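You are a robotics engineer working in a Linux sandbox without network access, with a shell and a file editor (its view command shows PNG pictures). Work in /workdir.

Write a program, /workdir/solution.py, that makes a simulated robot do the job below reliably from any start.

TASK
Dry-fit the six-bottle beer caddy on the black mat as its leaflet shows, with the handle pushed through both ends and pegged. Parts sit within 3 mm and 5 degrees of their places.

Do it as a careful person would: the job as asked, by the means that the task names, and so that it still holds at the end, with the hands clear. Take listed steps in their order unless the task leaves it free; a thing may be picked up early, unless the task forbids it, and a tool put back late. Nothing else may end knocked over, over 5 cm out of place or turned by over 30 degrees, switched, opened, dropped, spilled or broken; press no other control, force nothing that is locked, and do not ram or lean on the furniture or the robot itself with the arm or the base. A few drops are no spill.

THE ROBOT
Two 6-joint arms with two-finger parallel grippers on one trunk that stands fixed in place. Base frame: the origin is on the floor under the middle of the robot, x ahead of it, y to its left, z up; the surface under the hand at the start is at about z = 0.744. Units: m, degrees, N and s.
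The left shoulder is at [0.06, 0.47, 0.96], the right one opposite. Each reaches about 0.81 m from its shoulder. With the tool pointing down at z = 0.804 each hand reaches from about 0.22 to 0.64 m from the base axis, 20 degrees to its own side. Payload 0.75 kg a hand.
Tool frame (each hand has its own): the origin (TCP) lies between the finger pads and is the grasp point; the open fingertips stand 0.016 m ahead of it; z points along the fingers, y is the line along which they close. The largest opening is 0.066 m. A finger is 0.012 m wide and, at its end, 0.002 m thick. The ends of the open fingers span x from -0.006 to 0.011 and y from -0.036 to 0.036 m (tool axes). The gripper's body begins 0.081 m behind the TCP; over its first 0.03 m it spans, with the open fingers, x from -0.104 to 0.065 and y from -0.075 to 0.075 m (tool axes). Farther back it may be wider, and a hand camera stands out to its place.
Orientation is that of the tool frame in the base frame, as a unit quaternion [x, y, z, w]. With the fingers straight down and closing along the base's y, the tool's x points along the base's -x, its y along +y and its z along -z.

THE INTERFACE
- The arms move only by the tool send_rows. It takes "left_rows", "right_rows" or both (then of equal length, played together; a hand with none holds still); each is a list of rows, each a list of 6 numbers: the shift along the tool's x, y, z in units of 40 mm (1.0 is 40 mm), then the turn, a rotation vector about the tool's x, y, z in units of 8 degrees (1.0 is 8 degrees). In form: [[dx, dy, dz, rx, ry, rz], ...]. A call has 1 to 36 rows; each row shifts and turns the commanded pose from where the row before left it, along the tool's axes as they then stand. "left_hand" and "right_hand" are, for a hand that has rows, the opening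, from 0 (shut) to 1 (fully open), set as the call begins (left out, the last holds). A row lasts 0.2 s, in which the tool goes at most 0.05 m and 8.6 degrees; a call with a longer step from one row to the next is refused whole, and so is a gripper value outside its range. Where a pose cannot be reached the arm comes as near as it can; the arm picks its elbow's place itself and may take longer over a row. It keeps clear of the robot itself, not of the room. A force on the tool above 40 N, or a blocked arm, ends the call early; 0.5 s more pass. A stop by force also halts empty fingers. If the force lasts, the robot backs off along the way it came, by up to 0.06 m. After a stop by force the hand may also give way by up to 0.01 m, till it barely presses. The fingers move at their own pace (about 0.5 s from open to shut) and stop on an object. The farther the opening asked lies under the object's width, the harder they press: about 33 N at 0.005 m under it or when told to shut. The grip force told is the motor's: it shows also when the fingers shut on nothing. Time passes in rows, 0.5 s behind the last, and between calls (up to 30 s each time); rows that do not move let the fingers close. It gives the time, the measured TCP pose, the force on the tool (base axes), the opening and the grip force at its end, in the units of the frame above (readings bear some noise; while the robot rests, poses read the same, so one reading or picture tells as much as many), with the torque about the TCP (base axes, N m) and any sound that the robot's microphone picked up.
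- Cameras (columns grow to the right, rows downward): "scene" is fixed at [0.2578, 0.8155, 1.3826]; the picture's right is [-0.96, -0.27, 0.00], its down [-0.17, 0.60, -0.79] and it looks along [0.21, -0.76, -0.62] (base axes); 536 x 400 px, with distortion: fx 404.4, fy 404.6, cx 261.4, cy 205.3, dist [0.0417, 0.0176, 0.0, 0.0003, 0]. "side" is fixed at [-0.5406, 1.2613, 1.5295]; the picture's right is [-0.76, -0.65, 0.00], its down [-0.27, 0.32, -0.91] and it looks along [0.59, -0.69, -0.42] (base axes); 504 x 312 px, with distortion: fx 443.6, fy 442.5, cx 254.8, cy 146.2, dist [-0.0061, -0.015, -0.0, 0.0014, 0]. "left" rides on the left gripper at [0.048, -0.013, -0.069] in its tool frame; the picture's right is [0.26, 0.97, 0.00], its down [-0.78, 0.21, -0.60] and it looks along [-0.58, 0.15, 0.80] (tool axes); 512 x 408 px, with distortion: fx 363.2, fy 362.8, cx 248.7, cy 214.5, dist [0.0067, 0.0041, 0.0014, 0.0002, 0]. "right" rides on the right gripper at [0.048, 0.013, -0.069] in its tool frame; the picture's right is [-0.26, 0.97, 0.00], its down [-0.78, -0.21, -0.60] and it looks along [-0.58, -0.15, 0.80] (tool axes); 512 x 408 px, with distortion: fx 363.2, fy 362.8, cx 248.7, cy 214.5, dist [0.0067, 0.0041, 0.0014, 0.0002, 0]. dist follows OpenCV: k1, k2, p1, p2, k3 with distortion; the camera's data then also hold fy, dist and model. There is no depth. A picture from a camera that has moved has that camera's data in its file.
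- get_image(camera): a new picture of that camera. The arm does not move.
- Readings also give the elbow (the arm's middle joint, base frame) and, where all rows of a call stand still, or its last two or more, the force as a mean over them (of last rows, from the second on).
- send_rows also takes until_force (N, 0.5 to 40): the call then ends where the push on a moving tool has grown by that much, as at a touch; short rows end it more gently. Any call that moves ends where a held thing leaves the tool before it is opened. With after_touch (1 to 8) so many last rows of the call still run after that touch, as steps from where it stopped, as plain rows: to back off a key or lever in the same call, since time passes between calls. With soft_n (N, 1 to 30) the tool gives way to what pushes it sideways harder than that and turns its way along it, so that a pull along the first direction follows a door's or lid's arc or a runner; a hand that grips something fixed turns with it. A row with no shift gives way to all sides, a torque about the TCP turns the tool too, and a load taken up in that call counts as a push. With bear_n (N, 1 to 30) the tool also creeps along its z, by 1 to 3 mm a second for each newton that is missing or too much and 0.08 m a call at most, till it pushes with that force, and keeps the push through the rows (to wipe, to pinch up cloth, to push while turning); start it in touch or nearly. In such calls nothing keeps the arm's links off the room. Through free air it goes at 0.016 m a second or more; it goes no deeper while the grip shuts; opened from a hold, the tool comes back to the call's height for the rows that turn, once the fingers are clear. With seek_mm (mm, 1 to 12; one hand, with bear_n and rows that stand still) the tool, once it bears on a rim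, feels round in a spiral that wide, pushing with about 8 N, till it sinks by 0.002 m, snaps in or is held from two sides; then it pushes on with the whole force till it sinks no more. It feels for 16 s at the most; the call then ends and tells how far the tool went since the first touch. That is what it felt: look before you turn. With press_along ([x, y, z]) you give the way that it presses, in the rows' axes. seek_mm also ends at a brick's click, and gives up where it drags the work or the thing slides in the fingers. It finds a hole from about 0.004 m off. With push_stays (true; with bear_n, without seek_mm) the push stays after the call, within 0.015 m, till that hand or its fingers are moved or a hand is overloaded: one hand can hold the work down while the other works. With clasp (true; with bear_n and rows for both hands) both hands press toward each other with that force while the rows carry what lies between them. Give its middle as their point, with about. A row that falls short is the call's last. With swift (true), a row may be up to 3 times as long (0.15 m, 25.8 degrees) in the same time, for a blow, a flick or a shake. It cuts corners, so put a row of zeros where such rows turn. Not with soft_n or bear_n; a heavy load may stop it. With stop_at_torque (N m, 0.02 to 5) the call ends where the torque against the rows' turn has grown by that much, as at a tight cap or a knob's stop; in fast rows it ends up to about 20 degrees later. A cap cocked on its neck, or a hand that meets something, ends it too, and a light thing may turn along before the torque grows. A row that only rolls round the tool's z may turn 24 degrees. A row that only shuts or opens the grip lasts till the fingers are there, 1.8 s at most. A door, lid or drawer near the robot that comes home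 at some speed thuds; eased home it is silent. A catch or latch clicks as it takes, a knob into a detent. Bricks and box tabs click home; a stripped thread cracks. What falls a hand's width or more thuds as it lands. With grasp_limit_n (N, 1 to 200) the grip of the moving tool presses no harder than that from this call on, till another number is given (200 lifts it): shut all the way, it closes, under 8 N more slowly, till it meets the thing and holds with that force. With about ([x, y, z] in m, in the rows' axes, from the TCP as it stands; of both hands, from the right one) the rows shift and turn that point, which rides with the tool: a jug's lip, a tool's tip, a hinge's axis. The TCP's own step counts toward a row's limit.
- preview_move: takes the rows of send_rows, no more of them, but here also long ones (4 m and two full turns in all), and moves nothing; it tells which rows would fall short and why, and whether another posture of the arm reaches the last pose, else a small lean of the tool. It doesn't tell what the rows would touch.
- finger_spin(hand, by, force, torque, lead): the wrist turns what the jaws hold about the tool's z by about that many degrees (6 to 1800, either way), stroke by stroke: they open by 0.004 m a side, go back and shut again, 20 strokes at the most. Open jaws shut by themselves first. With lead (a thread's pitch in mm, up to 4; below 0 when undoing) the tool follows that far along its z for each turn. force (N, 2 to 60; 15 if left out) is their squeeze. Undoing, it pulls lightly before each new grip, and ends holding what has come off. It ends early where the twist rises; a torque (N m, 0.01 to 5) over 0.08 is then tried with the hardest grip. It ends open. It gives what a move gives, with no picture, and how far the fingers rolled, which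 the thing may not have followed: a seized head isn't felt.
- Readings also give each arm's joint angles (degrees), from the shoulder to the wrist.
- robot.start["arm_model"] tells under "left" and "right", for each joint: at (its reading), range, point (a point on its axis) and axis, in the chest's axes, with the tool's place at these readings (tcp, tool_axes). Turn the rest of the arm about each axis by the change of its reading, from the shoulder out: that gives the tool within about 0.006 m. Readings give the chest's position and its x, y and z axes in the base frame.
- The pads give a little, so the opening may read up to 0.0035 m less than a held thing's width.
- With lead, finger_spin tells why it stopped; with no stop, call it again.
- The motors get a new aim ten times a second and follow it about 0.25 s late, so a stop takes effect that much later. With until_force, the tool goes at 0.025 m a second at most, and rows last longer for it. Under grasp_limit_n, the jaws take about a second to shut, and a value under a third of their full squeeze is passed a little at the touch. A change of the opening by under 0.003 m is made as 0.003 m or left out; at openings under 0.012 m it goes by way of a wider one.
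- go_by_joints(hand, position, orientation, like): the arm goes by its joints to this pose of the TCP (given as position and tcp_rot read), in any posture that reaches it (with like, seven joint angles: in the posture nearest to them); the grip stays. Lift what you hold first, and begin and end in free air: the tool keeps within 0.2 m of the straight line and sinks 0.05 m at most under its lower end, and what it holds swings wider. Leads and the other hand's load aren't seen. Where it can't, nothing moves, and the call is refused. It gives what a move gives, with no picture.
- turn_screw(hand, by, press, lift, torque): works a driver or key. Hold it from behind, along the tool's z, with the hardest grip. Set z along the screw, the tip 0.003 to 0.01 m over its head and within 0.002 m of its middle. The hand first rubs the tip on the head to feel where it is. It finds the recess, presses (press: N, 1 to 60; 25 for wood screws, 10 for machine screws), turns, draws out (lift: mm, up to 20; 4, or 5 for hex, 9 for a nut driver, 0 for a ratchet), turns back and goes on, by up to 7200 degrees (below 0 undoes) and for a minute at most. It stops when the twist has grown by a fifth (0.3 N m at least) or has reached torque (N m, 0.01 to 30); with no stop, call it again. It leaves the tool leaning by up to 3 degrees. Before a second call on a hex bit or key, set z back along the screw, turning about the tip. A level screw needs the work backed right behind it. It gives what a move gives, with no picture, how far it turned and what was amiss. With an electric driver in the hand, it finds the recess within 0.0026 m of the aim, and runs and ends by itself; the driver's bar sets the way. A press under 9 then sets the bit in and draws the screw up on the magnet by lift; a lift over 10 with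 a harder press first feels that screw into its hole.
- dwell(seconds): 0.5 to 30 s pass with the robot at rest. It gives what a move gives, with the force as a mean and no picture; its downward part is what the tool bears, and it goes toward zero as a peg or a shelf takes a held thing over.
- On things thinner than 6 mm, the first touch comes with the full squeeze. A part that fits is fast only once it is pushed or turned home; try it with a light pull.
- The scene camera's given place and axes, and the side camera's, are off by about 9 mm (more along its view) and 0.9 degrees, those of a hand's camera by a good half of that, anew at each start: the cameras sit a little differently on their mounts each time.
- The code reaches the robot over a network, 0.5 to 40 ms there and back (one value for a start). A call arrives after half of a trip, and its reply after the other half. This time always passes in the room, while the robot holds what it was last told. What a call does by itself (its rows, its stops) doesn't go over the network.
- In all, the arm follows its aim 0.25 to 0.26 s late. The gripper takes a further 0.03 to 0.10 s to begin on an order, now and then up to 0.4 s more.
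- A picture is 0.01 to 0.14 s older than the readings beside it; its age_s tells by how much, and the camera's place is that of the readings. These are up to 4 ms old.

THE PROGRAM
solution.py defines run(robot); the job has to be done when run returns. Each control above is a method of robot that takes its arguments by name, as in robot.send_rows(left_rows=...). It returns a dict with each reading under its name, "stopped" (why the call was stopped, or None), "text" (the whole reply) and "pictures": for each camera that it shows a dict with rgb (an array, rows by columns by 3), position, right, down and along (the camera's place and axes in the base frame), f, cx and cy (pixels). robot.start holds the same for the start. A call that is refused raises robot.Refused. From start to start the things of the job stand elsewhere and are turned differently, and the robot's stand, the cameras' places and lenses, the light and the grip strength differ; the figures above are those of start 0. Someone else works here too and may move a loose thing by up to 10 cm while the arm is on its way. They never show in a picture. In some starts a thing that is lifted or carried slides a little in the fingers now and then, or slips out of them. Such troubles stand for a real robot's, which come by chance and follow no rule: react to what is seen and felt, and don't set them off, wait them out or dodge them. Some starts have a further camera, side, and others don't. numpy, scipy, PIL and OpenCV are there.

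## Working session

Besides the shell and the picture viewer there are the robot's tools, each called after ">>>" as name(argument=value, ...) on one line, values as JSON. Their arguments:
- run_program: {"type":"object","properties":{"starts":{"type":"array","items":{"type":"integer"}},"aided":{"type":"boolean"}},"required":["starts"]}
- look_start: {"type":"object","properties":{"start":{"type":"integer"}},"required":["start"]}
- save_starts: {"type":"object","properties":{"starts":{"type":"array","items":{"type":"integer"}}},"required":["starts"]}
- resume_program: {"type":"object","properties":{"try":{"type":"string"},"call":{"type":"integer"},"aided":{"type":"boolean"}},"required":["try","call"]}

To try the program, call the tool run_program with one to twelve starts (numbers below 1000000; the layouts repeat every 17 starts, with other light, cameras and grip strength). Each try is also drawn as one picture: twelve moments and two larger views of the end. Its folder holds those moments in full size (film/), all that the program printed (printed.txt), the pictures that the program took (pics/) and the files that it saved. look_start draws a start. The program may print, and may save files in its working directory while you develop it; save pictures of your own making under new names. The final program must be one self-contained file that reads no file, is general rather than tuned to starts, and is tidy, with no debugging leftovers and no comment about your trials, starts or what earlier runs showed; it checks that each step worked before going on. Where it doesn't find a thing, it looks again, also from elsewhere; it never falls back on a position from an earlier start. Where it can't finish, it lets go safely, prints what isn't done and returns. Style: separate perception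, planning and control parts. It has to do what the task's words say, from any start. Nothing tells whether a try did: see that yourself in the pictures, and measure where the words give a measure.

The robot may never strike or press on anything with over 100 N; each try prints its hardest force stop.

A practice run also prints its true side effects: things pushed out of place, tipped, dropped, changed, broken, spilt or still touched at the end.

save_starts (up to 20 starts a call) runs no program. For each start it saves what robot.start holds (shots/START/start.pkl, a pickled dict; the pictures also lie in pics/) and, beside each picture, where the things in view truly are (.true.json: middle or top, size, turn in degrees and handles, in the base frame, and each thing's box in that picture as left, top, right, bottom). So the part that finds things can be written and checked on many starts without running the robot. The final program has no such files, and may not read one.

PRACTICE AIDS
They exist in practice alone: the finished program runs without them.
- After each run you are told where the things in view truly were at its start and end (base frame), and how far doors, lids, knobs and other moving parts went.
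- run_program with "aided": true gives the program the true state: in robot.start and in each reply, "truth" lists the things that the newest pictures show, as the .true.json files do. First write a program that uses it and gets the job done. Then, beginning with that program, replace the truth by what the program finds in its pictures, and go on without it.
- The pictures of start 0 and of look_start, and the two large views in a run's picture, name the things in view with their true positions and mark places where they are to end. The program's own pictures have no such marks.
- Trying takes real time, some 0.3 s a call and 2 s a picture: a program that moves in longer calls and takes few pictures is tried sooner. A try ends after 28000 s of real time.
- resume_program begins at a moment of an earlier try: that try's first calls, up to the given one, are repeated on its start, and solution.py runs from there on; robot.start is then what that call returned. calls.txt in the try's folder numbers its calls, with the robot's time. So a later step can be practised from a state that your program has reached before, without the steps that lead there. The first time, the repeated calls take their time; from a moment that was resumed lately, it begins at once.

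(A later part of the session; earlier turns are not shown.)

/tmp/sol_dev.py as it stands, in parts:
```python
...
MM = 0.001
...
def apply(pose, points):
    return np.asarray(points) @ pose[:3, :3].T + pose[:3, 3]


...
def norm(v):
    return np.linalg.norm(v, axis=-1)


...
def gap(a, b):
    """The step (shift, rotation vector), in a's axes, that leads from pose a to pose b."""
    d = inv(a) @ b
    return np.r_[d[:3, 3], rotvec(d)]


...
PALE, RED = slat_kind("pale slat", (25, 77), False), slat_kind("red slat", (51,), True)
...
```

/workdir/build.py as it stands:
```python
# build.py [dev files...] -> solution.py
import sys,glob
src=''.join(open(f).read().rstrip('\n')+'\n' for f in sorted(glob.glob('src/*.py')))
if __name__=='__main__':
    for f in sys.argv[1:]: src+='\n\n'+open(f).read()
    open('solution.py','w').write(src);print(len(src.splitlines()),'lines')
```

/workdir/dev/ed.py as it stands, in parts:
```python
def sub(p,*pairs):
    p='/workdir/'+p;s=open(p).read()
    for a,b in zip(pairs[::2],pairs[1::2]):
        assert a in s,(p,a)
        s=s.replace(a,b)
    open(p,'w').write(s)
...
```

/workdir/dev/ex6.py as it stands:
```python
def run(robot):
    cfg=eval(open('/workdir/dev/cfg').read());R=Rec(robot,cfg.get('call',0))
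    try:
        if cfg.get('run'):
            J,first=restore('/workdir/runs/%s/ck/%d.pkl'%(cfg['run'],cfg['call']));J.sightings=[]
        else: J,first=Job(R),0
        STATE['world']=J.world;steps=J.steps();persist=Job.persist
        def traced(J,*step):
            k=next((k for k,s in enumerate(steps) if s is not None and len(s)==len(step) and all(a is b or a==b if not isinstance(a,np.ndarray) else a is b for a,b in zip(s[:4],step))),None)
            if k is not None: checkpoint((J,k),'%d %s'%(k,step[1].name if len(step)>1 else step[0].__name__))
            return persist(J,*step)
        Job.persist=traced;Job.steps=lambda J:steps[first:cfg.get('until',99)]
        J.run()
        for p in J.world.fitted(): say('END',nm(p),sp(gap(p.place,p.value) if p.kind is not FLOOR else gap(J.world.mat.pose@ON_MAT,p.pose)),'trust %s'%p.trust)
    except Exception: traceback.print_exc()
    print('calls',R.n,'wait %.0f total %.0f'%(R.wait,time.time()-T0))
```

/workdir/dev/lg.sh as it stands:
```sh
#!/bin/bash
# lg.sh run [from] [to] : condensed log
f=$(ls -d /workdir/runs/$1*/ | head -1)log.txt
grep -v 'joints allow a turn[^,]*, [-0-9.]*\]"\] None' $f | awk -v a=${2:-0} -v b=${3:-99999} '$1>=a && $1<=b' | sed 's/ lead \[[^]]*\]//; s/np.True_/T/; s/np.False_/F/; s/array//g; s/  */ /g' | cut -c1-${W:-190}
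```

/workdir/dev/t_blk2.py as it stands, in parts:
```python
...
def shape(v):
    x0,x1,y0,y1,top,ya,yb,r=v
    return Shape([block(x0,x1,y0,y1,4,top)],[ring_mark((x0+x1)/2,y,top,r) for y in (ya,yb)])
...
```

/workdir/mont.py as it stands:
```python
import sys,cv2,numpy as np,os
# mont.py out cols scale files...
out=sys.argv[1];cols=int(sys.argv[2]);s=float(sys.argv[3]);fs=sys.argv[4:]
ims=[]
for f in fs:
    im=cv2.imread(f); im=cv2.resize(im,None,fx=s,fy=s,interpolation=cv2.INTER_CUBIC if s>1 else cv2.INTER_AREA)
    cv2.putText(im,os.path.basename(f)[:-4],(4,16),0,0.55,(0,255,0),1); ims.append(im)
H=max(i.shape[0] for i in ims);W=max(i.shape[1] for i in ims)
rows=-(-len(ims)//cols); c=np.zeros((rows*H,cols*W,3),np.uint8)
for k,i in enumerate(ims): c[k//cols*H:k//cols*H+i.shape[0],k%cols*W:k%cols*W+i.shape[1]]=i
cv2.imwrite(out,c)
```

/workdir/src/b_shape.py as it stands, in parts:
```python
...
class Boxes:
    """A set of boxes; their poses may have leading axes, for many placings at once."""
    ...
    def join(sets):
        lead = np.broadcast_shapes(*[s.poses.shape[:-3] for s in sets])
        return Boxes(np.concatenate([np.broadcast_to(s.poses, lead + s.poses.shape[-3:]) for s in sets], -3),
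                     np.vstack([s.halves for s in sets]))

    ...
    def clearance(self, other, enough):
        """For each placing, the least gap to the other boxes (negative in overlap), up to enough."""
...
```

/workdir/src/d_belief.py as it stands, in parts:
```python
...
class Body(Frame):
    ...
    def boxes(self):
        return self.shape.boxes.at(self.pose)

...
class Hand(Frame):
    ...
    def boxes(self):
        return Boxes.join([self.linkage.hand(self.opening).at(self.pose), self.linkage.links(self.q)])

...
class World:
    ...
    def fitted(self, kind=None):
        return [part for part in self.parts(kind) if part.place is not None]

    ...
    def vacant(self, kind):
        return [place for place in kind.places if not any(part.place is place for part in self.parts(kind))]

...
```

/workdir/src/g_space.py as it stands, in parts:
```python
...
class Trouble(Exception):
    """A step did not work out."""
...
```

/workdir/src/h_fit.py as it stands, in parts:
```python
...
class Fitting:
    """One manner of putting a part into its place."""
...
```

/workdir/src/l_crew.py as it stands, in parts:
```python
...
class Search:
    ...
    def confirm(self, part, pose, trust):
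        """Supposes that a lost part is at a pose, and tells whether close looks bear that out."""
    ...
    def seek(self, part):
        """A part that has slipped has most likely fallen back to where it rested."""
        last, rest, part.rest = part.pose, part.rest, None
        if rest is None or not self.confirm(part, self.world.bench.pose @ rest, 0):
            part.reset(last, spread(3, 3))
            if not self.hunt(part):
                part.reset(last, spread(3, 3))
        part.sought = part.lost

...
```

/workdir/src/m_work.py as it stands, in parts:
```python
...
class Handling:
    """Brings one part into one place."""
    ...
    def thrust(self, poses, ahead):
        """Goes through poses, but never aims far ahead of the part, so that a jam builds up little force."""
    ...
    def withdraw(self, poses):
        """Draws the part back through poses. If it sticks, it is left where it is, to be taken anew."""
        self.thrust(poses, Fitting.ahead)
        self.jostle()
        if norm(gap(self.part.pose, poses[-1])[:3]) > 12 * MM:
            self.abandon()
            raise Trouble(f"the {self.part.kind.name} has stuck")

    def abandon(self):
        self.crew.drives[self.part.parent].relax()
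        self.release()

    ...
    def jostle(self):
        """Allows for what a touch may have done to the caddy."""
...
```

```bash
cd /workdir && cat src/h_fit.py
```

```text
# ---------------------------------------------------------------- planning: how each part goes in

def offset(point, place, turn=(0, 0, 0)):
    """A turn (degrees) about a point of a part, and then a shift (both mm)."""
    return moved(about(np.array(point) * MM, rot(np.array(turn) * DEG)), np.array(place) * MM)


class Stage:
    """One stroke of a fitting: the part's poses, as offsets from its seat, on the way into one support."""

    def __init__(self, mate, tolerance, path, slack, way=-EZ, play=4):
        """tolerance: of the first pose, or None where the joint guides; slack, play: how far (mm) the stroke may end short, aside."""
        self.mate, self.tolerance, self.path, self.way = mate, tolerance, path, way
        self.slack, self.play = slack * MM, play * MM


class Fitting:
    """One manner of putting a part into its place."""

    begun = False  # it begins with the part in a joint
    halfway = False  # it ends before the part is in its place
    leeway = np.inf  # how far the first support may stand from its own place
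    care = 0.6  # how much a steady arm matters
    ahead = 20 * MM  # how far the hand may aim ahead of the part
    squeeze = FULL_SQUEEZE

    def __init__(self, world, place, mates, entry, stages, cost=0.0, shun=np.zeros_like):
        """mates: (support, point of the joint in the seated part's axes); stages: a function of the wiggle (mm);
        shun: the cost of holding the part, as a function of where (mm) along it."""
        self.world, self.place, self.entry, self.stages, self.cost, self.shun = world, place, entry, stages, cost, shun
        self.mates = [(support, np.array(point) * MM) for support, point in mates]

    def sockets(self):
        """Where the joints are as the supports stand, in the axes of the place."""
        return np.array([local(self.world.floor.pose @ self.place, apply(support.pose @ inv(support.place) @ self.place, point))
                         for support, point in self.mates])

    def charge(self, grips):
        return self.cost + self.shun(grips[..., 0, 3] / MM)

    def span(self):
        return norm(np.diff(self.sockets(), axis=0)[0])

    def seat(self, mate=0):
        """The part's pose when it sits in its supports as these stand."""
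        points, sockets = np.array([point for _, point in self.mates]), self.sockets()
        turn = rot(np.cross(unit(points[-1] - points[0]), unit(sockets[-1] - sockets[0])))
        return self.world.floor.pose @ self.place @ frame(turn, sockets[mate] - turn @ points[mate])

    def outline(self):
        """The part's poses from the entry on, without the wiggles."""
        poses = [self.entry]
        for pose in (pose for stage in self.stages(0) for pose in (stage.path[0], stage.path[-1])):
            count = int(norm(gap(poses[-1], pose) / spread(35, 15)) + 0.9)
            poses += [blend(poses[-1], pose, (k + 1) / count) for k in range(count)]
        return self.seat() @ np.array([*poses[:-1], pose])

    def way_to(self, pose):
        """The outline from the entry to a pose that lies about on it, and how far off that is (1 is just tolerable)."""
        outline = self.outline()
        distances = [norm(gap(each, pose) / spread(30, 25)) for each in outline]
        return np.array([*outline[:max(np.argmin(distances), 1)], pose]), min(distances)


def rosette(radius, count):
    """Points (mm) whose joining lines criss-cross a disc near its middle, each with the share of the way."""
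    angles = np.arange(count + 1) * 157 * DEG
    return np.c_[radius * np.cos(angles), radius * np.sin(angles), np.linspace(0, 1, count + 1)]


def panel_fittings(world, place):
    """The panel is tilted, so that the far inner corner of its tenon dips into the mortise and is drawn against both walls."""
    tip, inward = (0, 0, -16), np.sign(place[0, 3])

    def stages(wiggle):
        feeling = [(0.7 * x - 2.5 + 2 * share, y, 18 - 7 * share) for x, y, share in rosette(wiggle + 2, 15)]
        strokes = [(-3.5, -2, 23), (-3.5, -2, 18), *feeling[1:], (0, 1.5, 6)]
        path = [offset(tip, (x, inward * y, z), (-4 * inward, 1.2, 0)) for x, y, z in strokes]
        return [Stage(0, spread((1.2, 1.2, 2), (1, 0.6, 0.35)), path, 7),
                Stage(0, None, [path[-1], offset(tip, (0, 0, 5)), offset(tip, (0, 0, -2))], 4)]

    return [Fitting(world, place, [(world.floor, tip)], offset(tip, (0, 0, 45)), stages)]


def long_divider_fittings(world, place):
    """It passes between the end panels askew, and may lean toward the robot until it stands in the groove."""
    foot = (0, 0, 0)

    def fitting(lean, skew_):
        def pose(across, up, turn=0):
            dip = 105 * abs(np.sin(turn * DEG)) * np.sin(lean * DEG)
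            return offset(foot, (0, across, up + dip), (lean, 0, 0)) @ frame(rz(turn * DEG))

        def stages(wiggle):
            path = [pose(0, 12, skew_ / 5), pose(0, 11), pose(0, 4.5), pose(wiggle, 3.5), pose(-wiggle, 2.5), pose(0, 0)]
            return [Stage(0, spread((0.6, 0.5, 2), (2, 0.4, 0.4)), path, 5)]

        return Fitting(world, place, [(world.floor, foot)], pose(0, 25, skew_), stages, lean / 10)

    return [fitting(lean, skew_) for lean in (0, 8, 14, 19, 24) for skew_ in (42, -42)]


def short_divider_fittings(world, place):
    """The notches pass each other until both bottoms meet. There it takes hold of the long divider and sets it upright.
    A push would only wedge it, so it is lowered gently; if it binds, it slides home as the fingers open."""
    crossing = (0, 0, 35)

    def stages(wiggle):
        first = [(0, 0, 75), (0, 0, 69), (wiggle / 2, 0, 68), (-wiggle / 2, 0, 67), (0, 0, 66), (0, 0, 62)]
        second = [(0, 0, 39), *[(x, y, 35 - 5 * share) for x, y, share in rosette(0.9 * wiggle, 15)], (0, 0, 29), (0, 0, 25)]
        first, second = ([offset(crossing, stroke) for stroke in strokes] for strokes in (first, second))
        return [Stage(0, spread((0.8, 0.8, 2), 0.7), first, 4), Stage(0, spread((0.7, 0.7, 2), 0.8), second, 5),
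                Stage(1, None, [second[-1], second[-1], offset(crossing, (0, 0, -1))], 30)]

    mates = [(world.fitted(LONG)[0], crossing), (world.floor, crossing)]
    made = Fitting(world, place, mates, offset(crossing, (0, 0, 100)), stages)
    made.ahead = 10 * MM
    return [made]


def panel_mates(world, place, end, height):
    """The joints with both end panels, the one at the given end first."""
    panels = sorted(world.fitted(PANEL), key=lambda panel: -end * panel.place[0, 3])
    return [(panel, (side * MORTISE, 0, height - place[2, 3] / MM)) for panel, side in zip(panels, (end, -end))]


def away_from(end):
    return lambda x: 0.5 * (end * x > 10)


def spanning(end, height, along, first, second):
    """The offset of a part between the panels whose two ends are each so much (mm) aside and above the height."""
    (aside, above), (yaw, pitch) = np.add(first, second) / 2, end * np.subtract(first, second) / (2 * MORTISE) / DEG
    return offset((0, 0, 0), (end * along, aside, height + above), (0, -pitch, yaw))


def slat_fittings(world, place):
    """One tenon is lowered beside its post and laid against it, and the shoulder leans that panel outward as far as the other
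    end needs room to do the same. The posts lead the tenons into the slots. Where the hand cannot follow, the slat slides down;
    where it is held by a tenon, that end stays so high that the fingers remain above the post."""
    lift, outward = 118 - place[2, 3] / MM, np.array([np.sign(place[1, 3]), 1])

    def fitting(end, drop, last=-23):
        def stages(wiggle):
            spare = made.span() / MM - 2 * MORTISE
            ahead, back, beside, against = 0.5 + wiggle - spare, -1 - spare, -2.5, 1 + wiggle
            clear = min(-5, ahead)
            strokes = [(clear, (beside, 5), (beside, 14)), (clear, (beside, -8), (beside, 7)), (clear, (against, -9), (beside, 7)),
                       (ahead, (against, -9), (beside, 6)), (ahead, (against, -9), (beside, -7)),
                       (ahead, (against, -9), (against, -8)), (back - 2.5, (against, -11), (against, -10)),
                       (back - 2.5, (against, -22), (against, last + 3)), (back, (wiggle / 2, -27), (wiggle / 2, last - wiggle))]
            path = [spanning(end, lift, along, outward * first, outward * second) for along, first, second in strokes]
            seated = shift(x=-end * spare / 2 * MM, z=(drop - 1) * MM)
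            lowering = [Stage(0, None, [path[-1], seated], 4)] if drop < lift - 26 else []
            return [Stage(0, spread((0.8, 1, 2), (1, 0.5, 0.35)), path, 7.5), *lowering]

        entry = spanning(end, lift, 0, (0, 25), (0, 30))
        made = Fitting(world, place, panel_mates(world, place, end, 100), entry, stages, drop / 15 + 0.6 * (last + 23), away_from(end))
        return made

    ways = [(drop,) for drop in range(0, int(lift) - 30, 22)] + [(lift - 26, last) for last in (-23, -19, -17, -15)]
    return [fitting(end, *way) for end in (1, -1) for way in ways]


def rail_fittings(world, place):
    def fitting(end):
        def stages(wiggle):
            first = [(0, 4, 17), (0, -1.5, 12), (wiggle, -2.5, 11), (-wiggle, -3.5, 10), (0, -5, 8), (0, -8, 5)]
            second = [(0, -8, 5), (0, -9, -1.5), (wiggle, -9, -2.5), (-wiggle, -9, -3.5), (0, -9, -5), (0, -9, -9)]
            first, second = ([spanning(end, 15, along, (0, a), (0, b)) for along, a, b in strokes] for strokes in (first, second))
            tolerance = spread((0.35, 0.8, 2), (1, 0.5, 0.25))
            return [Stage(0, tolerance, first, 5), Stage(1, tolerance, second, 5.5), Stage(1, None, [second[-1], shift(z=-MM)], 3.5)]

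        entry = spanning(end, 15, 0, (0, 25), (0, 35))
        return Fitting(world, place, panel_mates(world, place, end, 105), entry, stages, shun=away_from(end))

    return [fitting(end) for end in (1, -1)]


class Threading(Fitting):
    """The handle on its way through both panels, with one end ahead. Its poses are told by where (mm) that tip has reached."""

    SEATED, BALANCED = 147.3, 147.3 - MORTISE
    care = 1.2

    def __init__(self, world, place, end, reached, stages, shun):
        first, second = panel_mates(world, place, -end, 216.1)
        self.end, self.reached = end, reached
        super().__init__(world, place, [first, (world.floor, (0, 0, 0)), second], self.pose(reached), stages, shun=shun)

    def pose(self, reached, across=0, up=0):
        """Once it is well through the first hole, the tip moves aside by a swing about that."""
        end, along = self.end, self.end * (reached - self.SEATED)
        if reached < 0:
            return offset((0, 0, 0), (along, across, up + 0.75))
        return offset((-end * MORTISE - along, 0, 0), (along, 0, 0.75), end * np.array([0, -up, across]) / (reached + MORTISE) / DEG)

    def through(self, mate, face, wiggle):
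        """The tip feels for the hole in a panel's face, which leans away from it as far as it can, and goes through."""
        depth = np.clip(11 - self.end * (self.sockets()[mate] - self.mates[mate][1])[0] / MM, 6, 13)
        feeling = [self.pose(face + depth * share, across, up) for across, up, share in rosette(wiggle, 22)]
        path = [self.pose(face - 6), *feeling, self.pose(face + depth)]
        return [Stage(mate, spread((2.5, 0.35, 0.35), 0.6), path, depth - 3, self.end * EX), *self.onward(mate, (face + 6, face + 17), 6)]

    def onward(self, mate, stops, slack):
        return [Stage(mate, None, [self.pose(a), self.pose(b)], slack, self.end * EX, 9) for a, b in zip(stops, stops[1:])]


class FirstHole(Threading):
    """The handle is pushed through one panel until it balances there."""

    halfway = True

    def __init__(self, world, place, end):
        def stages(wiggle):
            return [*self.through(0, -118, wiggle), *self.onward(0, (-99, -70, -20), 9), *self.onward(0, (-20, self.BALANCED), 5)]

        super().__init__(world, place, end, -150, stages, lambda x: np.abs(x) / 100)


class SecondHole(Threading):
    """Held lightly near its tip, so that it does not bind, the handle is led through the other panel and set in the middle."""

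    begun, squeeze = True, 3

    def __init__(self, world, place, along):
        def stages(wiggle):
            centring = Stage(1, spread((0.8, 3, 3), 3), [self.pose(self.SEATED)] * 2, 2.5, end * EX, 6)
            return [*self.through(2, 106, wiggle), *self.onward(2, (125, 142), 6), centring] if self.reached < 122 else [centring]

        end = -1 if along > 0 else 1
        super().__init__(world, place, end, self.SEATED - abs(along), stages, lambda x: np.abs(end * x - 78) / 12)

    def charge(self, grips):
        """The hand's own camera should face the tip."""
        return super().charge(grips) + 0.5 * (1 + self.end * grips[..., 0, 0])


def threaded(world):
    """Whether the handle is well on its way through the panels."""
    return np.all(np.abs(world.misfit(*world.parts(HANDLE), *HANDLE.places)[0]) < spread((160, 25, 25), 15))


def handle_fittings(world, place):
    if threaded(world):
        return [SecondHole(world, place, world.misfit(*world.parts(HANDLE), place)[0][0] / MM)]
    return [FirstHole(world, place, end) for end in (1, -1)]


def peg_fittings(world, place):
    """The peg is tilted, so that the rim of its pin dips into the bore as it is drawn across the handle. Set upright, it
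    draws the handle to where its head clears the panel."""
    tip, panel = (0, 0, -26), min(world.fitted(PANEL), key=lambda each: norm(each.place[:3, 3] - place[:3, 3]))
    outward = np.sign(place[0, 3])

    def fitting(side, drop):
        def stages(wiggle):
            strokes = [(0, wiggle, 30, 15), (0, wiggle, 24.5, 15), (0, -1, 23.5, 15), (wiggle - 1, -1.5, 23, 15),
                       (1 - wiggle, -1.5, 22.5, 15), (0, -1, 22, 12), (0, 0, 21, 5), (0, 0, 18, 0)]
            path = [offset(tip, (along, side * across, up), (side * tilt, 0, 0)) for along, across, up, tilt in strokes]
            beside = [offset(tip, (outward, 0, up)) for up in (17, 10)]
            return [Stage(0, spread((0.3, 0.5, 1), (2, 1.5, 30)), path, 5), Stage(1, None, [path[-1], *beside], 3),
                    Stage(2, None, [beside[-1], shift(z=drop * MM)], 4)]

        mates = [(support, tip) for support in (world.fitted(HANDLE)[0], panel, world.floor)]
        made = Fitting(world, place, mates, offset(tip, (0, 0, 55), (side * 15, 0, 0)), stages, drop / 10)
        made.leeway, made.care = 4.5 * MM, 1.5
        return made

    return [fitting(side, drop) for side in (1, -1) for drop in (1, 6, 10)]


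# The leaflet's steps after the floor: a kind, its fittings, and which of its places are filled, the far ones first.
STEPS = [(PANEL, panel_fittings, (0, 1)), (LONG, long_divider_fittings, (0,)), (SHORT, short_divider_fittings, (0, 1)),
         (PALE, slat_fittings, (0, 1)), (RED, slat_fittings, (0, 1)), (PALE, slat_fittings, (2, 3)),
         (RAIL, rail_fittings, (0, 1)), (HANDLE, handle_fittings, (0,)), (PEG, peg_fittings, (0, 1))]
```

```bash
cd /workdir && ls runs/058_start191/ov | grep -E "^0(29[1-9]|30[0-4])"; python3 mont.py v/a.png 2 1.0 runs/058_start191/ov/0298_left.jpg runs/058_start191/ov/0300_left.jpg runs/058_start191/ov/0302_left.jpg runs/058_start191/ov/0336_left.jpg; grep -n "pale" runs/058_start191/printed.txt | grep -v "^.*look" | head -5; ls runs/058_start191
```

```text
0291_left.jpg
0291_regain.jpg
0293_left.jpg
0293_regain.jpg
0294_scene.jpg
0295_side.jpg
0297_left.jpg
0298_left.jpg
0298_regain.jpg
0300_left.jpg
0300_regain.jpg
0302_left.jpg
0302_regain.jpg
0304_left.jpg
0304_regain.jpg
1:Trouble: the pale slat has shifted too far in the fingers
2:Trouble: the pale slat does not sit in its place
3:Trouble: the pale slat does not go in
4:Trouble: the pale slat does not go in
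8:Trouble: no pale slat was found
calls.txt
ck
film
film.png
joints.pkl
log.txt
ov
pics
printed.txt
solution.py
st
```

View /workdir/v/a.png

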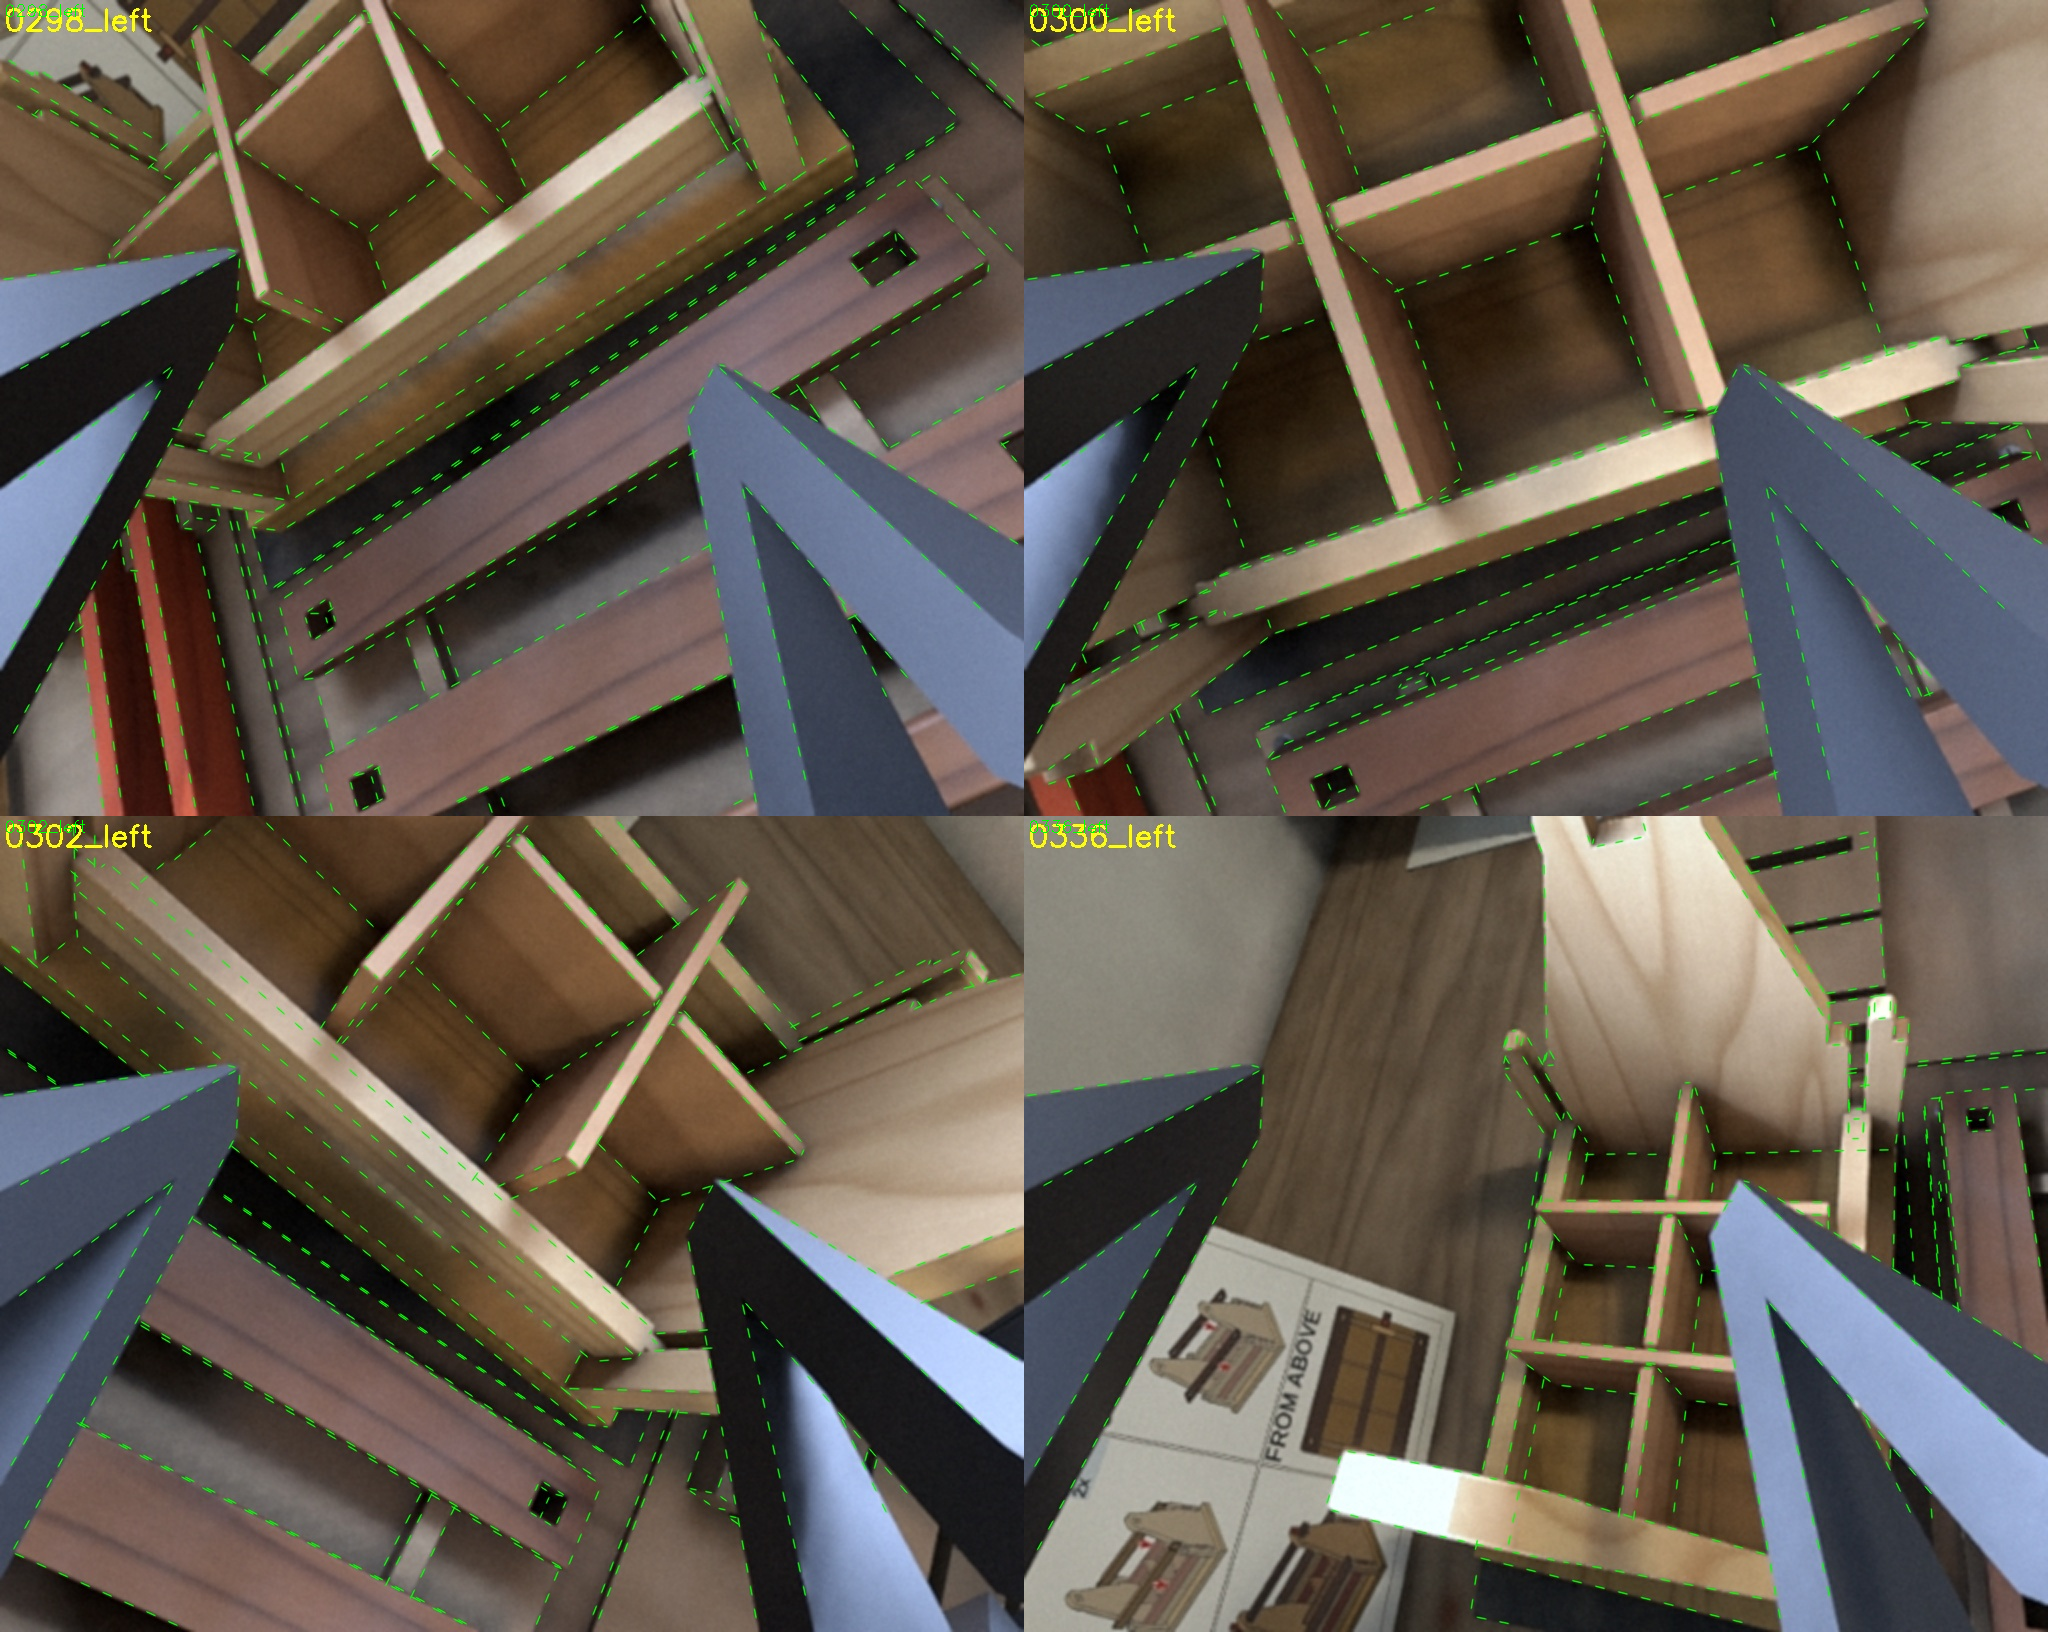

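```bash
cd /workdir && cat dev/ed.py; python3 - <<'E'
exec(open('dev/ed.py').read())
sub('src/m_work.py','''        if norm(gap(self.part.pose, poses[-1])[:3]) > 12 * MM:
            self.abandon()''','''        caddy = Boxes.join([part.boxes for part in self.world.fitted()])
        if norm(gap(self.part.pose, poses[-1])[:3]) > 12 * MM and self.part.boxes.clearance(caddy, 3 * MM) < 2 * MM:
            self.abandon()''')
sub('src/l_crew.py','''        """A part that has slipped has most likely fallen back to where it rested."""
        last, rest, part.rest = part.pose, part.rest, None
        if rest is None or not self.confirm(part, self.world.bench.pose @ rest, 0):
''','''        """A part that has slipped has most likely fallen into the lowest place under it, or back to where it rested."""
        last, rest, part.rest, middle = part.pose, part.rest, None, part.shape.middle
        seats = [self.world.floor.pose @ place for place in self.world.vacant(part.kind)]
        guesses = [seat for seat in seats if norm((apply(seat, middle) - apply(last, middle))[:2]) < 25 * MM][:1]
        guesses += [] if rest is None else [self.world.bench.pose @ rest]
        if not any(self.confirm(part, pose, 0) for pose in guesses):
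''')
E
grep -n "def clearance" -A22 src/b_shape.py; sed -n 60,133p src/bc_kit.py
```

```text
def sub(p,*pairs):
    p='/workdir/'+p;s=open(p).read()
    for a,b in zip(pairs[::2],pairs[1::2]):
        assert a in s,(p,a)
        s=s.replace(a,b)
    open(p,'w').write(s)
def between(p,a,b,new):
    p='/workdir/'+p;s=open(p).read();i=s.index(a);j=s.index(b,i+1) if b else len(s)
    open(p,'w').write(s[:i]+new+s[j:])
127:    def clearance(self, other, enough):
128-        """For each placing, the least gap to the other boxes (negative in overlap), up to enough."""
129-        lead = np.broadcast_shapes(self.poses.shape[:-3], other.poses.shape[:-3])
130-        a, b = (np.broadcast_to(s.poses, lead + s.poses.shape[-3:]).reshape(-1, *s.poses.shape[-3:])
131-                for s in (self, other))
132-        a0, a1, b0, b1 = (np.broadcast_to(side, lead + side.shape[-2:]).reshape(-1, *side.shape[-2:])
133-                          for side in (*self.bounds(enough), *other.bounds()))
134-        out = np.full(len(a), float(enough))
135-        for first in range(0, len(a), 400):
136-            rows = slice(first, first + 400)
137-            n, j = np.nonzero(np.all((a0[rows].min(1)[:, None] < b1[rows]) & (a1[rows].max(1)[:, None] > b0[rows]), 2))
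138-            n += first
139-            pair, i = np.nonzero(np.all((a0[n] < b1[n, j][:, None]) & (a1[n] > b0[n, j][:, None]), 2))
140-            n, j = n[pair], j[pair]
141-            np.minimum.at(out, n, self.separation(a[n, i], self.halves[i], b[n, j], other.halves[j], enough))
142-        return out.reshape(lead)
143-
144-    @staticmethod
145-    def separation(a, half_a, b, half_b, enough):
146-        """The widest gap along the fifteen axes that can part two boxes."""
147-        turn = a[:, :3, :3].transpose(0, 2, 1) @ b[:, :3, :3]
148-        step = np.einsum("nji,nj->ni", a[:, :3, :3], b[:, :3, 3] - a[:, :3, 3])
149-        size = np.abs(turn)

def slat_kind(name, heights, red):
    shape = Shape([Prism("xyz", mirrored([(105.2, -6), (105.2, -2.9), (124, -2.9), (124, 2.9), (105.2, 2.9), (105.2, 6)]), -13, 13)],
                  boxes=Boxes.spanning((-105.2, 105.2, -6, 6, -13, 13), (-124, 124, -2.9, 2.9, -13, 13)))
    return Kind(name, shape, TURNS_XZ, [placed(np.eye(3), 0, s * SLOT, z) for z in heights for s in (1, -1)], red)


def rail_kind():
    holes = [oblong(s * MORTISE - 6.7, s * MORTISE + 6.7, -5.6, 5.6) for s in (1, -1)]
    return Kind("top rail", Shape([Prism("xyz", oblong(-130, 130, -16, 16), -5.5, 5.5, holes)]), TURNS_XZ,
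                [placed(np.eye(3), 0, s * POST, 95.5) for s in (1, -1)])


def handle_kind():
    section = mirrored([(8.3, -9), (9, -8.3), (9, 8.3), (8.3, 9)])
    rims = [ring_mark(s * BORE, 0, z, 4.5) for s in (1, -1) for z in (9, -9)]
    return Kind("handle", Shape([Prism("yzx", section, -147.3, 147.3)], rims, rounded=True), TURNS_XZ,
                [placed(np.eye(3), 0, 0, 216.1)])


def peg_kind():
    shape = Shape([Prism("xyz", circle(0, 0, 7.5), 0, 25), Prism("xyz", circle(0, 0, 4), -26, 0)])
    return Kind("peg", shape, [frame(rz(k * 15 * DEG)) for k in range(24)],
                [placed(np.eye(3), s * BORE, 0, 225.1) for s in (1, -1)], red=True)


FLOOR, PANEL, LONG, SHORT = floor_kind(), panel_kind(), long_divider_kind(), short_divider_kind()
PALE, RED = slat_kind("pale slat", (25, 77), False), slat_kind("red slat", (51,), True)
RAIL, HANDLE, PEG = rail_kind(), handle_kind(), peg_kind()
BOARDS = (PANEL, LONG, SHORT)  # the parts that stand on edge in their racks, and can lean there
SLIDING = (HANDLE, PEG)  # the parts that can still shift lengthwise when they are fitted
PEEPHOLE = Boxes.spanning((-10, 10, -0.1, 0.1, 207, 227))  # what shows through a panel's hole is too dark to be told
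CADDY = Boxes.spanning((-135, 135, -100, 100, 0, 250))  # the room that it takes above its floor

# The bench's axes: the origin on the table under the mat's middle, x away from the robot, y to the left.
TABLE_HEIGHT = 0.74
MAT = Shape([block(-108.5, 108.5, -154.5, 154.5, 0, 2)])
ON_MAT = placed(QUARTER.T, 0, 0, 20)
NOTCHES = 187.2 + 42.1 * np.arange(6)


def racks():
    """The plates and racks that are screwed to the bench."""
    walls = np.r_[171, np.c_[NOTCHES - 6.6, NOTCHES + 6.6].ravel(), 413]
    comb = [(171, 4), *[(y, z) for a, b in walls.reshape(-1, 2) for y, z in ((a, 10), (a, 19.5), (b, 19.5), (b, 10))][1:-1],
            (413, 4)]
    spans = [(-223.5, -203.4), (-63.2, -43.2)]
    teeth = Boxes.spanning(*[(*span, a, b, 4, 19.5) for span in spans for a, b in walls.reshape(-1, 2)])
    slats = [block(-266.5, 68, 165, 416, 0, 4), block(20.3, 56.3, 190.1, 295.3, 4, 32.2)]
    rails = [block(-273, -119, -140, 140, 0, 4), *[block(-271, -122, s * 75, s * 85, 4, 12) for s in (1, -1)]]
    boards = [block(-266.5, 68, -416, -165, 0, 4),
              *[block(-101, 9, a, b, 4, 21.6) for a, b in ((-201.3, -183), (-261.3, -208.7), (-323, -268.7), (-386.8, -336.6), (-413, -400.2))],
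              *[block(-217 + t * 3.7, -217 + t * 15.3, -290.5 + s * 59.5, -290.5 + s * 80, 4, 28) for s in (1, -1) for t in (1, -1)]]
    holes = [ring_mark(38.3, y, 32.2, 4.9) for y in (215.1, 270.2)]
    return [Shape(slats + [Prism("yzx", comb, *span) for span in spans], holes, boxes=Boxes.join([teeth, Shape(slats).boxes])),
            Shape(rails), Shape(boards)]


RACKS = racks()
# Each part in its rack, with its play there along and across (mm) and in turn (degrees).
RACKED = [(FLOOR, ON_MAT, (6, 6, 2.5)), *[(PANEL, placed(np.eye(3), -47, y, 22), (2, 0.7, 0.3)) for y in (-330.3, -393.8)],
          (LONG, placed(QUARTER, -217, -290.7, 8), (5, 0.5, 0.3)),
          *[(SHORT, placed(np.eye(3), -47, y, 6), (4, 0.7, 0.3)) for y in (-205.3, -265.3)],
          *[(RED if k < 2 else PALE, placed(np.eye(3), -133, y, 23), (7, 0.6, 0.3)) for k, y in enumerate(NOTCHES)],
          *[(RAIL, placed(QUARTER, x, 0, 17.5), (6, 5, 2.5)) for x in (-140, -202)],
          (HANDLE, placed(QUARTER, -260, -10, 21), (15, 6, 2.5))]
# The table, the wall, the leaflet and the neighbours' things, none of which may be touched.
TABLE = Boxes.spanning((-310, 500, -1500, 1500, -60, 0))
TABLE_TOP = Shape([block(-307, 330, -1500, 439, -40, 0), block(-400, 330, 444.3, 1500, -40, 0)], boxes=TABLE)
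STRAYS = Boxes.spanning((-310, 330, -432, 600, 0, 65))  # where a part may lie while it is not known where
SURROUNDINGS = Boxes.join([
    Boxes.spanning((330, 500, -1500, 1500, 0, 1200), (-310, 330, -1100, -432, 0, 45), (-310, 330, 600, 1500, 0, 140),
                   (130, 330, -1100, -470, 0, 260)),
    Boxes.spanning((0, 120, -50, 400, 0, 295)).at(placed(ry(28 * DEG), 128, 0, 0))])
```

```bash
cd /workdir && cat dev/inj1.py | head -30; cat > dev/inj2.py <<'E'
def _old_withdraw(self, poses):
    self.thrust(poses, Fitting.ahead)
    self.jostle()
    if norm(gap(self.part.pose, poses[-1])[:3]) > 12 * MM:
        self.abandon()
        raise Trouble(f"the {self.part.kind.name} has stuck")
Handling.withdraw = _old_withdraw
E
echo "dict(until=9, run='058_start191', call=261)" > dev/cfg && python3 build.py dev/trace.py dev/ex6.py dev/inj2.py
```

```text
_leave=Handling.leave;_once=[]
def _bad(H,hand,width):
    if H.part.kind is PALE and H.part.place is not None and not _once:
        _once.append(1);d=H.crew.drives[hand]
        d.glide([moved(hand.pose,np.array([-6,-20,2])*MM)],4*MM,free=False);d.grip(14*MM);d.glide([moved(hand.pose,np.array([0,-15,25])*MM)],4*MM,free=False)
        d.drift=np.inf;d.sync();H.world.floor.disturb(spread((6,6,0),(0,0,2.5)));raise Trouble('injected stop')
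    return _leave(H,hand,width)
Handling.leave=_bad
3643 lines
```

>>> resume_program(try="058_start191", call=261)

```text
start 191: the program ran to its end; ended at 515 s after 28 calls; force stops 0; side effects: none; picture: runs/059_start191/film.png
truly, at the start (base frame, m): caddy floor middle [0.552, -0.002, 0.751], turned -90.0 degrees; end panel middle [0.505, -0.332, 0.874], turned 0.0 degrees; pale slat middle [0.419, 0.395, 0.763], turned 0.0 degrees; red slat middle [0.419, 0.226, 0.763], turned 0.0 degrees; pale slat middle [0.419, 0.311, 0.763], turned 0.0 degrees; top rail middle [0.35, -0.002, 0.757], turned -90.0 degrees; short divider middle [0.505, -0.207, 0.781], turned 0.0 degrees; handle peg middle [0.567, 0.271, 0.772], turned -176.0 degrees; end panel middle [0.505, -0.396, 0.874], turned 0.0 degrees; pale slat middle [0.419, 0.353, 0.763], turned 0.0 degrees; red slat middle [0.419, 0.185, 0.763], turned 0.0 degrees; pale slat middle [0.419, 0.269, 0.763], turned 0.0 degrees; top rail middle [0.412, -0.002, 0.757], turned -90.0 degrees; short divider middle [0.505, -0.267, 0.781], turned 0.0 degrees; handle peg middle [0.59, 0.177, 0.77], turned 119.0 degrees; long divider middle [0.335, -0.293, 0.786], turned -90.0 degrees
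truly, at the end (base frame, m): caddy floor middle [0.552, -0.002, 0.751], turned -94.0 degrees; end panel middle [0.544, -0.114, 0.872], turned -4.0 degrees; pale slat middle [0.419, 0.395, 0.763], turned 0.0 degrees; red slat middle [0.419, 0.226, 0.763], turned 0.0 degrees; pale slat middle [0.476, 0.002, 0.785], turned 86.0 degrees; top rail middle [0.35, -0.002, 0.757], turned -90.0 degrees; short divider middle [0.55, -0.038, 0.795], turned -3.0 degrees; handle peg middle [0.567, 0.271, 0.772], turned -176.0 degrees; end panel middle [0.559, 0.11, 0.872], turned 176.0 degrees; pale slat middle [0.419, 0.353, 0.763], turned 0.0 degrees; red slat middle [0.419, 0.185, 0.763], turned 0.0 degrees; pale slat middle [0.628, -0.007, 0.785], turned 86.0 degrees; top rail middle [0.412, -0.002, 0.757], turned -90.0 degrees; short divider middle [0.555, 0.033, 0.795], turned -3.0 degrees; handle peg middle [0.59, 0.177, 0.77], turned 119.0 degrees; long divider middle [0.553, -0.003, 0.792], turned 86.0 degrees
Not done: one red slat is not fitted; one red slat is not fitted; one pale slat is not fitted; one pale slat is not fitted; one top rail is not fitted; one top rail is not fitted; one handle is not fitted; one peg is not fitted; one peg is not fitted
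calls 289 wait 22 total 175
```

```bash
cd /workdir && cat > dev/inj2.py <<'E'
_stroke=Handling.stroke;_once=[]
def _bad(H,fitting,stage):
    ok=_stroke(H,fitting,stage)
    if H.part.kind is PALE and not _once:
        _once.append(1);H.abandon();raise Trouble('injected')
    return ok
Handling.stroke=_bad
E
echo "dict(until=9, run='058_start191', call=261)" > dev/cfg && python3 build.py dev/trace.py dev/ex6.py dev/inj2.py
```

```text
3643 lines
```

>>> resume_program(try="058_start191", call=261)

```text
start 191: the program ran to its end; ended at 517 s after 27 calls; force stops 0; side effects: none; picture: runs/060_start191/film.png
truly, at the start (base frame, m): caddy floor middle [0.552, -0.002, 0.751], turned -90.0 degrees; end panel middle [0.505, -0.332, 0.874], turned 0.0 degrees; pale slat middle [0.419, 0.395, 0.763], turned 0.0 degrees; red slat middle [0.419, 0.226, 0.763], turned 0.0 degrees; pale slat middle [0.419, 0.311, 0.763], turned 0.0 degrees; top rail middle [0.35, -0.002, 0.757], turned -90.0 degrees; short divider middle [0.505, -0.207, 0.781], turned 0.0 degrees; handle peg middle [0.567, 0.271, 0.772], turned -176.0 degrees; end panel middle [0.505, -0.396, 0.874], turned 0.0 degrees; pale slat middle [0.419, 0.353, 0.763], turned 0.0 degrees; red slat middle [0.419, 0.185, 0.763], turned 0.0 degrees; pale slat middle [0.419, 0.269, 0.763], turned 0.0 degrees; top rail middle [0.412, -0.002, 0.757], turned -90.0 degrees; short divider middle [0.505, -0.267, 0.781], turned 0.0 degrees; handle peg middle [0.59, 0.177, 0.77], turned 119.0 degrees; long divider middle [0.335, -0.293, 0.786], turned -90.0 degrees
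truly, at the end (base frame, m): caddy floor middle [0.552, -0.002, 0.751], turned -94.0 degrees; end panel middle [0.544, -0.114, 0.872], turned -4.0 degrees; pale slat middle [0.419, 0.395, 0.763], turned 0.0 degrees; red slat middle [0.419, 0.226, 0.763], turned 0.0 degrees; pale slat middle [0.476, 0.002, 0.785], turned 86.0 degrees; top rail middle [0.35, -0.002, 0.757], turned -90.0 degrees; short divider middle [0.55, -0.038, 0.795], turned -3.0 degrees; handle peg middle [0.567, 0.271, 0.772], turned -176.0 degrees; end panel middle [0.559, 0.11, 0.872], turned 176.0 degrees; pale slat middle [0.419, 0.353, 0.763], turned 0.0 degrees; red slat middle [0.419, 0.185, 0.763], turned 0.0 degrees; pale slat middle [0.628, -0.007, 0.785], turned 86.0 degrees; top rail middle [0.412, -0.002, 0.757], turned -90.0 degrees; short divider middle [0.555, 0.033, 0.795], turned -3.0 degrees; handle peg middle [0.59, 0.177, 0.77], turned 119.0 degrees; long divider middle [0.553, -0.003, 0.792], turned 86.0 degrees
Trouble: injected
Not done: one red slat is not fitted; one red slat is not fitted; one pale slat is not fitted; one pale slat is not fitted; one top rail is not fitted; one top rail is not fitted; one handle is not fitted; one peg is not fitted; one peg is not fitted
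calls 288 wait 22 total 31
```

```bash
cd /workdir && W=170 dev/lg.sh 060_start191 278 340
```

```text
 278 22 look -> right end_panel0 1149/0.61 end_panel1 634/0.51 short_divider1 120/0.65 red_slat0 515/0.57 red_slat1 351/0.39 pale_slat1 517/0.64 pale_slat2 472/0.50 pale_
 278 22 remainder -> 0.7 of 7.5 astray 2.6 off [-1.1 2. 0.3 0. 0.2 0.2]
 278 22 stroke -> True
 280 24 grip -> left F [ 1. -1. -0.] w 40.8
 281 24 glide -> left err [-0.7 0.3 -2.2] 0.3 F [ 20. -17. -2.] w 40.8
 281 24 back_out 
 281 24 fit TROUBLE injected
 281 24 recover 
 281 24 inspect pale_slat1 trust [0. 0.]
 281 24 best -> left promise 0.94
 283 26 travel -> 3 corners q[46. 26. 83. 16. 53. 41.] left err [ 1.4 -0.3 -2.4] 0.5 F [ 14. -14. -2.] w 65.8
 284 27 regain -> ('pale_slat1', False)
 284 27 look -> left floor0 662/0.59 end_panel0 708/0.47 end_panel1 477/0.33 long_divider0 545/0.58 short_divider0 370/0.42 short_divider1 360/0.48 red_slat0 87/0.66 pale
 284 27 inspect -> trust [-1. -0.09]
 284 27 seek pale_slat1
 284 27 adopt -> ('pale_slat1', T, ([-0., -0., 0., -0., -0., 0.]))
 284 27 inspect pale_slat1 trust [0. 0.]
 284 27 best -> left promise 1.28
 285 28 travel -> 2 corners q[55. 42. 60. -7. 62. 43.] left err [-0.6 0.2 -0.5] 0.2 F [-11. 16. -1.] w 65.8
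 286 29 regain -> ('long_divider0', False)
 286 29 look -> left floor0 1085/0.47 end_panel0 539/0.40 end_panel1 236/0.57 long_divider0 685/0.41! short_divider0 424/0.68 short_divider1 367/0.59 pale_slat0 364/0.47 
 286 29 inspect -> trust [3. 1.86]
 286 29 seek -> (False, '[477. 3. 785.] x[-0.07 -1. -0. ] z[-0.01 -0. 1. ]')
 286 29 adopt -> ('pale_slat1', T, ([-0.3, 0.3, -0.3, 0.3, -0.1, -0.1]))
 287 30 travel -> 2 corners q[ 20. -22. 108. 0. 80. 20.] left err [-2. -0.6 5.8] 0.7 F [ 9. -5. 4.] w 65.8
 288 31 travel -> 2 corners q[ 20. -22. 108. 0. 80. 20.] right err [-1.1 -2.3 2.3] 0.5 F [8. 2. 6.] w 66.0
 288 31 END floor0 [ 0.4 -0.6 0.6 0.3 0.1 -3.6] trust [3. 3.]
 288 31 END end_panel0 [-0.2 0.4 -0.6 0.9 0.1 -0.1] trust [3. 3.]
 288 31 END end_panel1 [ 0. 0.6 0.2 -0.1 -0.1 -0.1] trust [3. 3.]
 288 31 END long_divider0 [-0.4 0.3 -0.3 -1. 0.1 -0. ] trust [3. 1.47]
 288 31 END short_divider0 [0.4 0.6 0. 0.7 0. 0.1] trust [3. 3.]
 288 31 END short_divider1 [ 0.6 -0.5 0.1 -0.4 -0.1 0.6] trust [3. 3.]
 288 31 END pale_slat0 [-0.5 -0.1 -0.2 -0.2 0.1 0.1] trust [3. 1.38]
 288 31 END pale_slat1 [-0.3 0.3 -0.3 0.3 -0.1 -0.1] trust [3. 1.86]
```

```bash
cd /workdir && echo "dict()" > dev/cfg && python3 build.py dev/trace.py dev/ex6.py && df -h /workdir | tail -1
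```

```text
3634 lines
/dev/vda        252G   22G   60G  28% /
```

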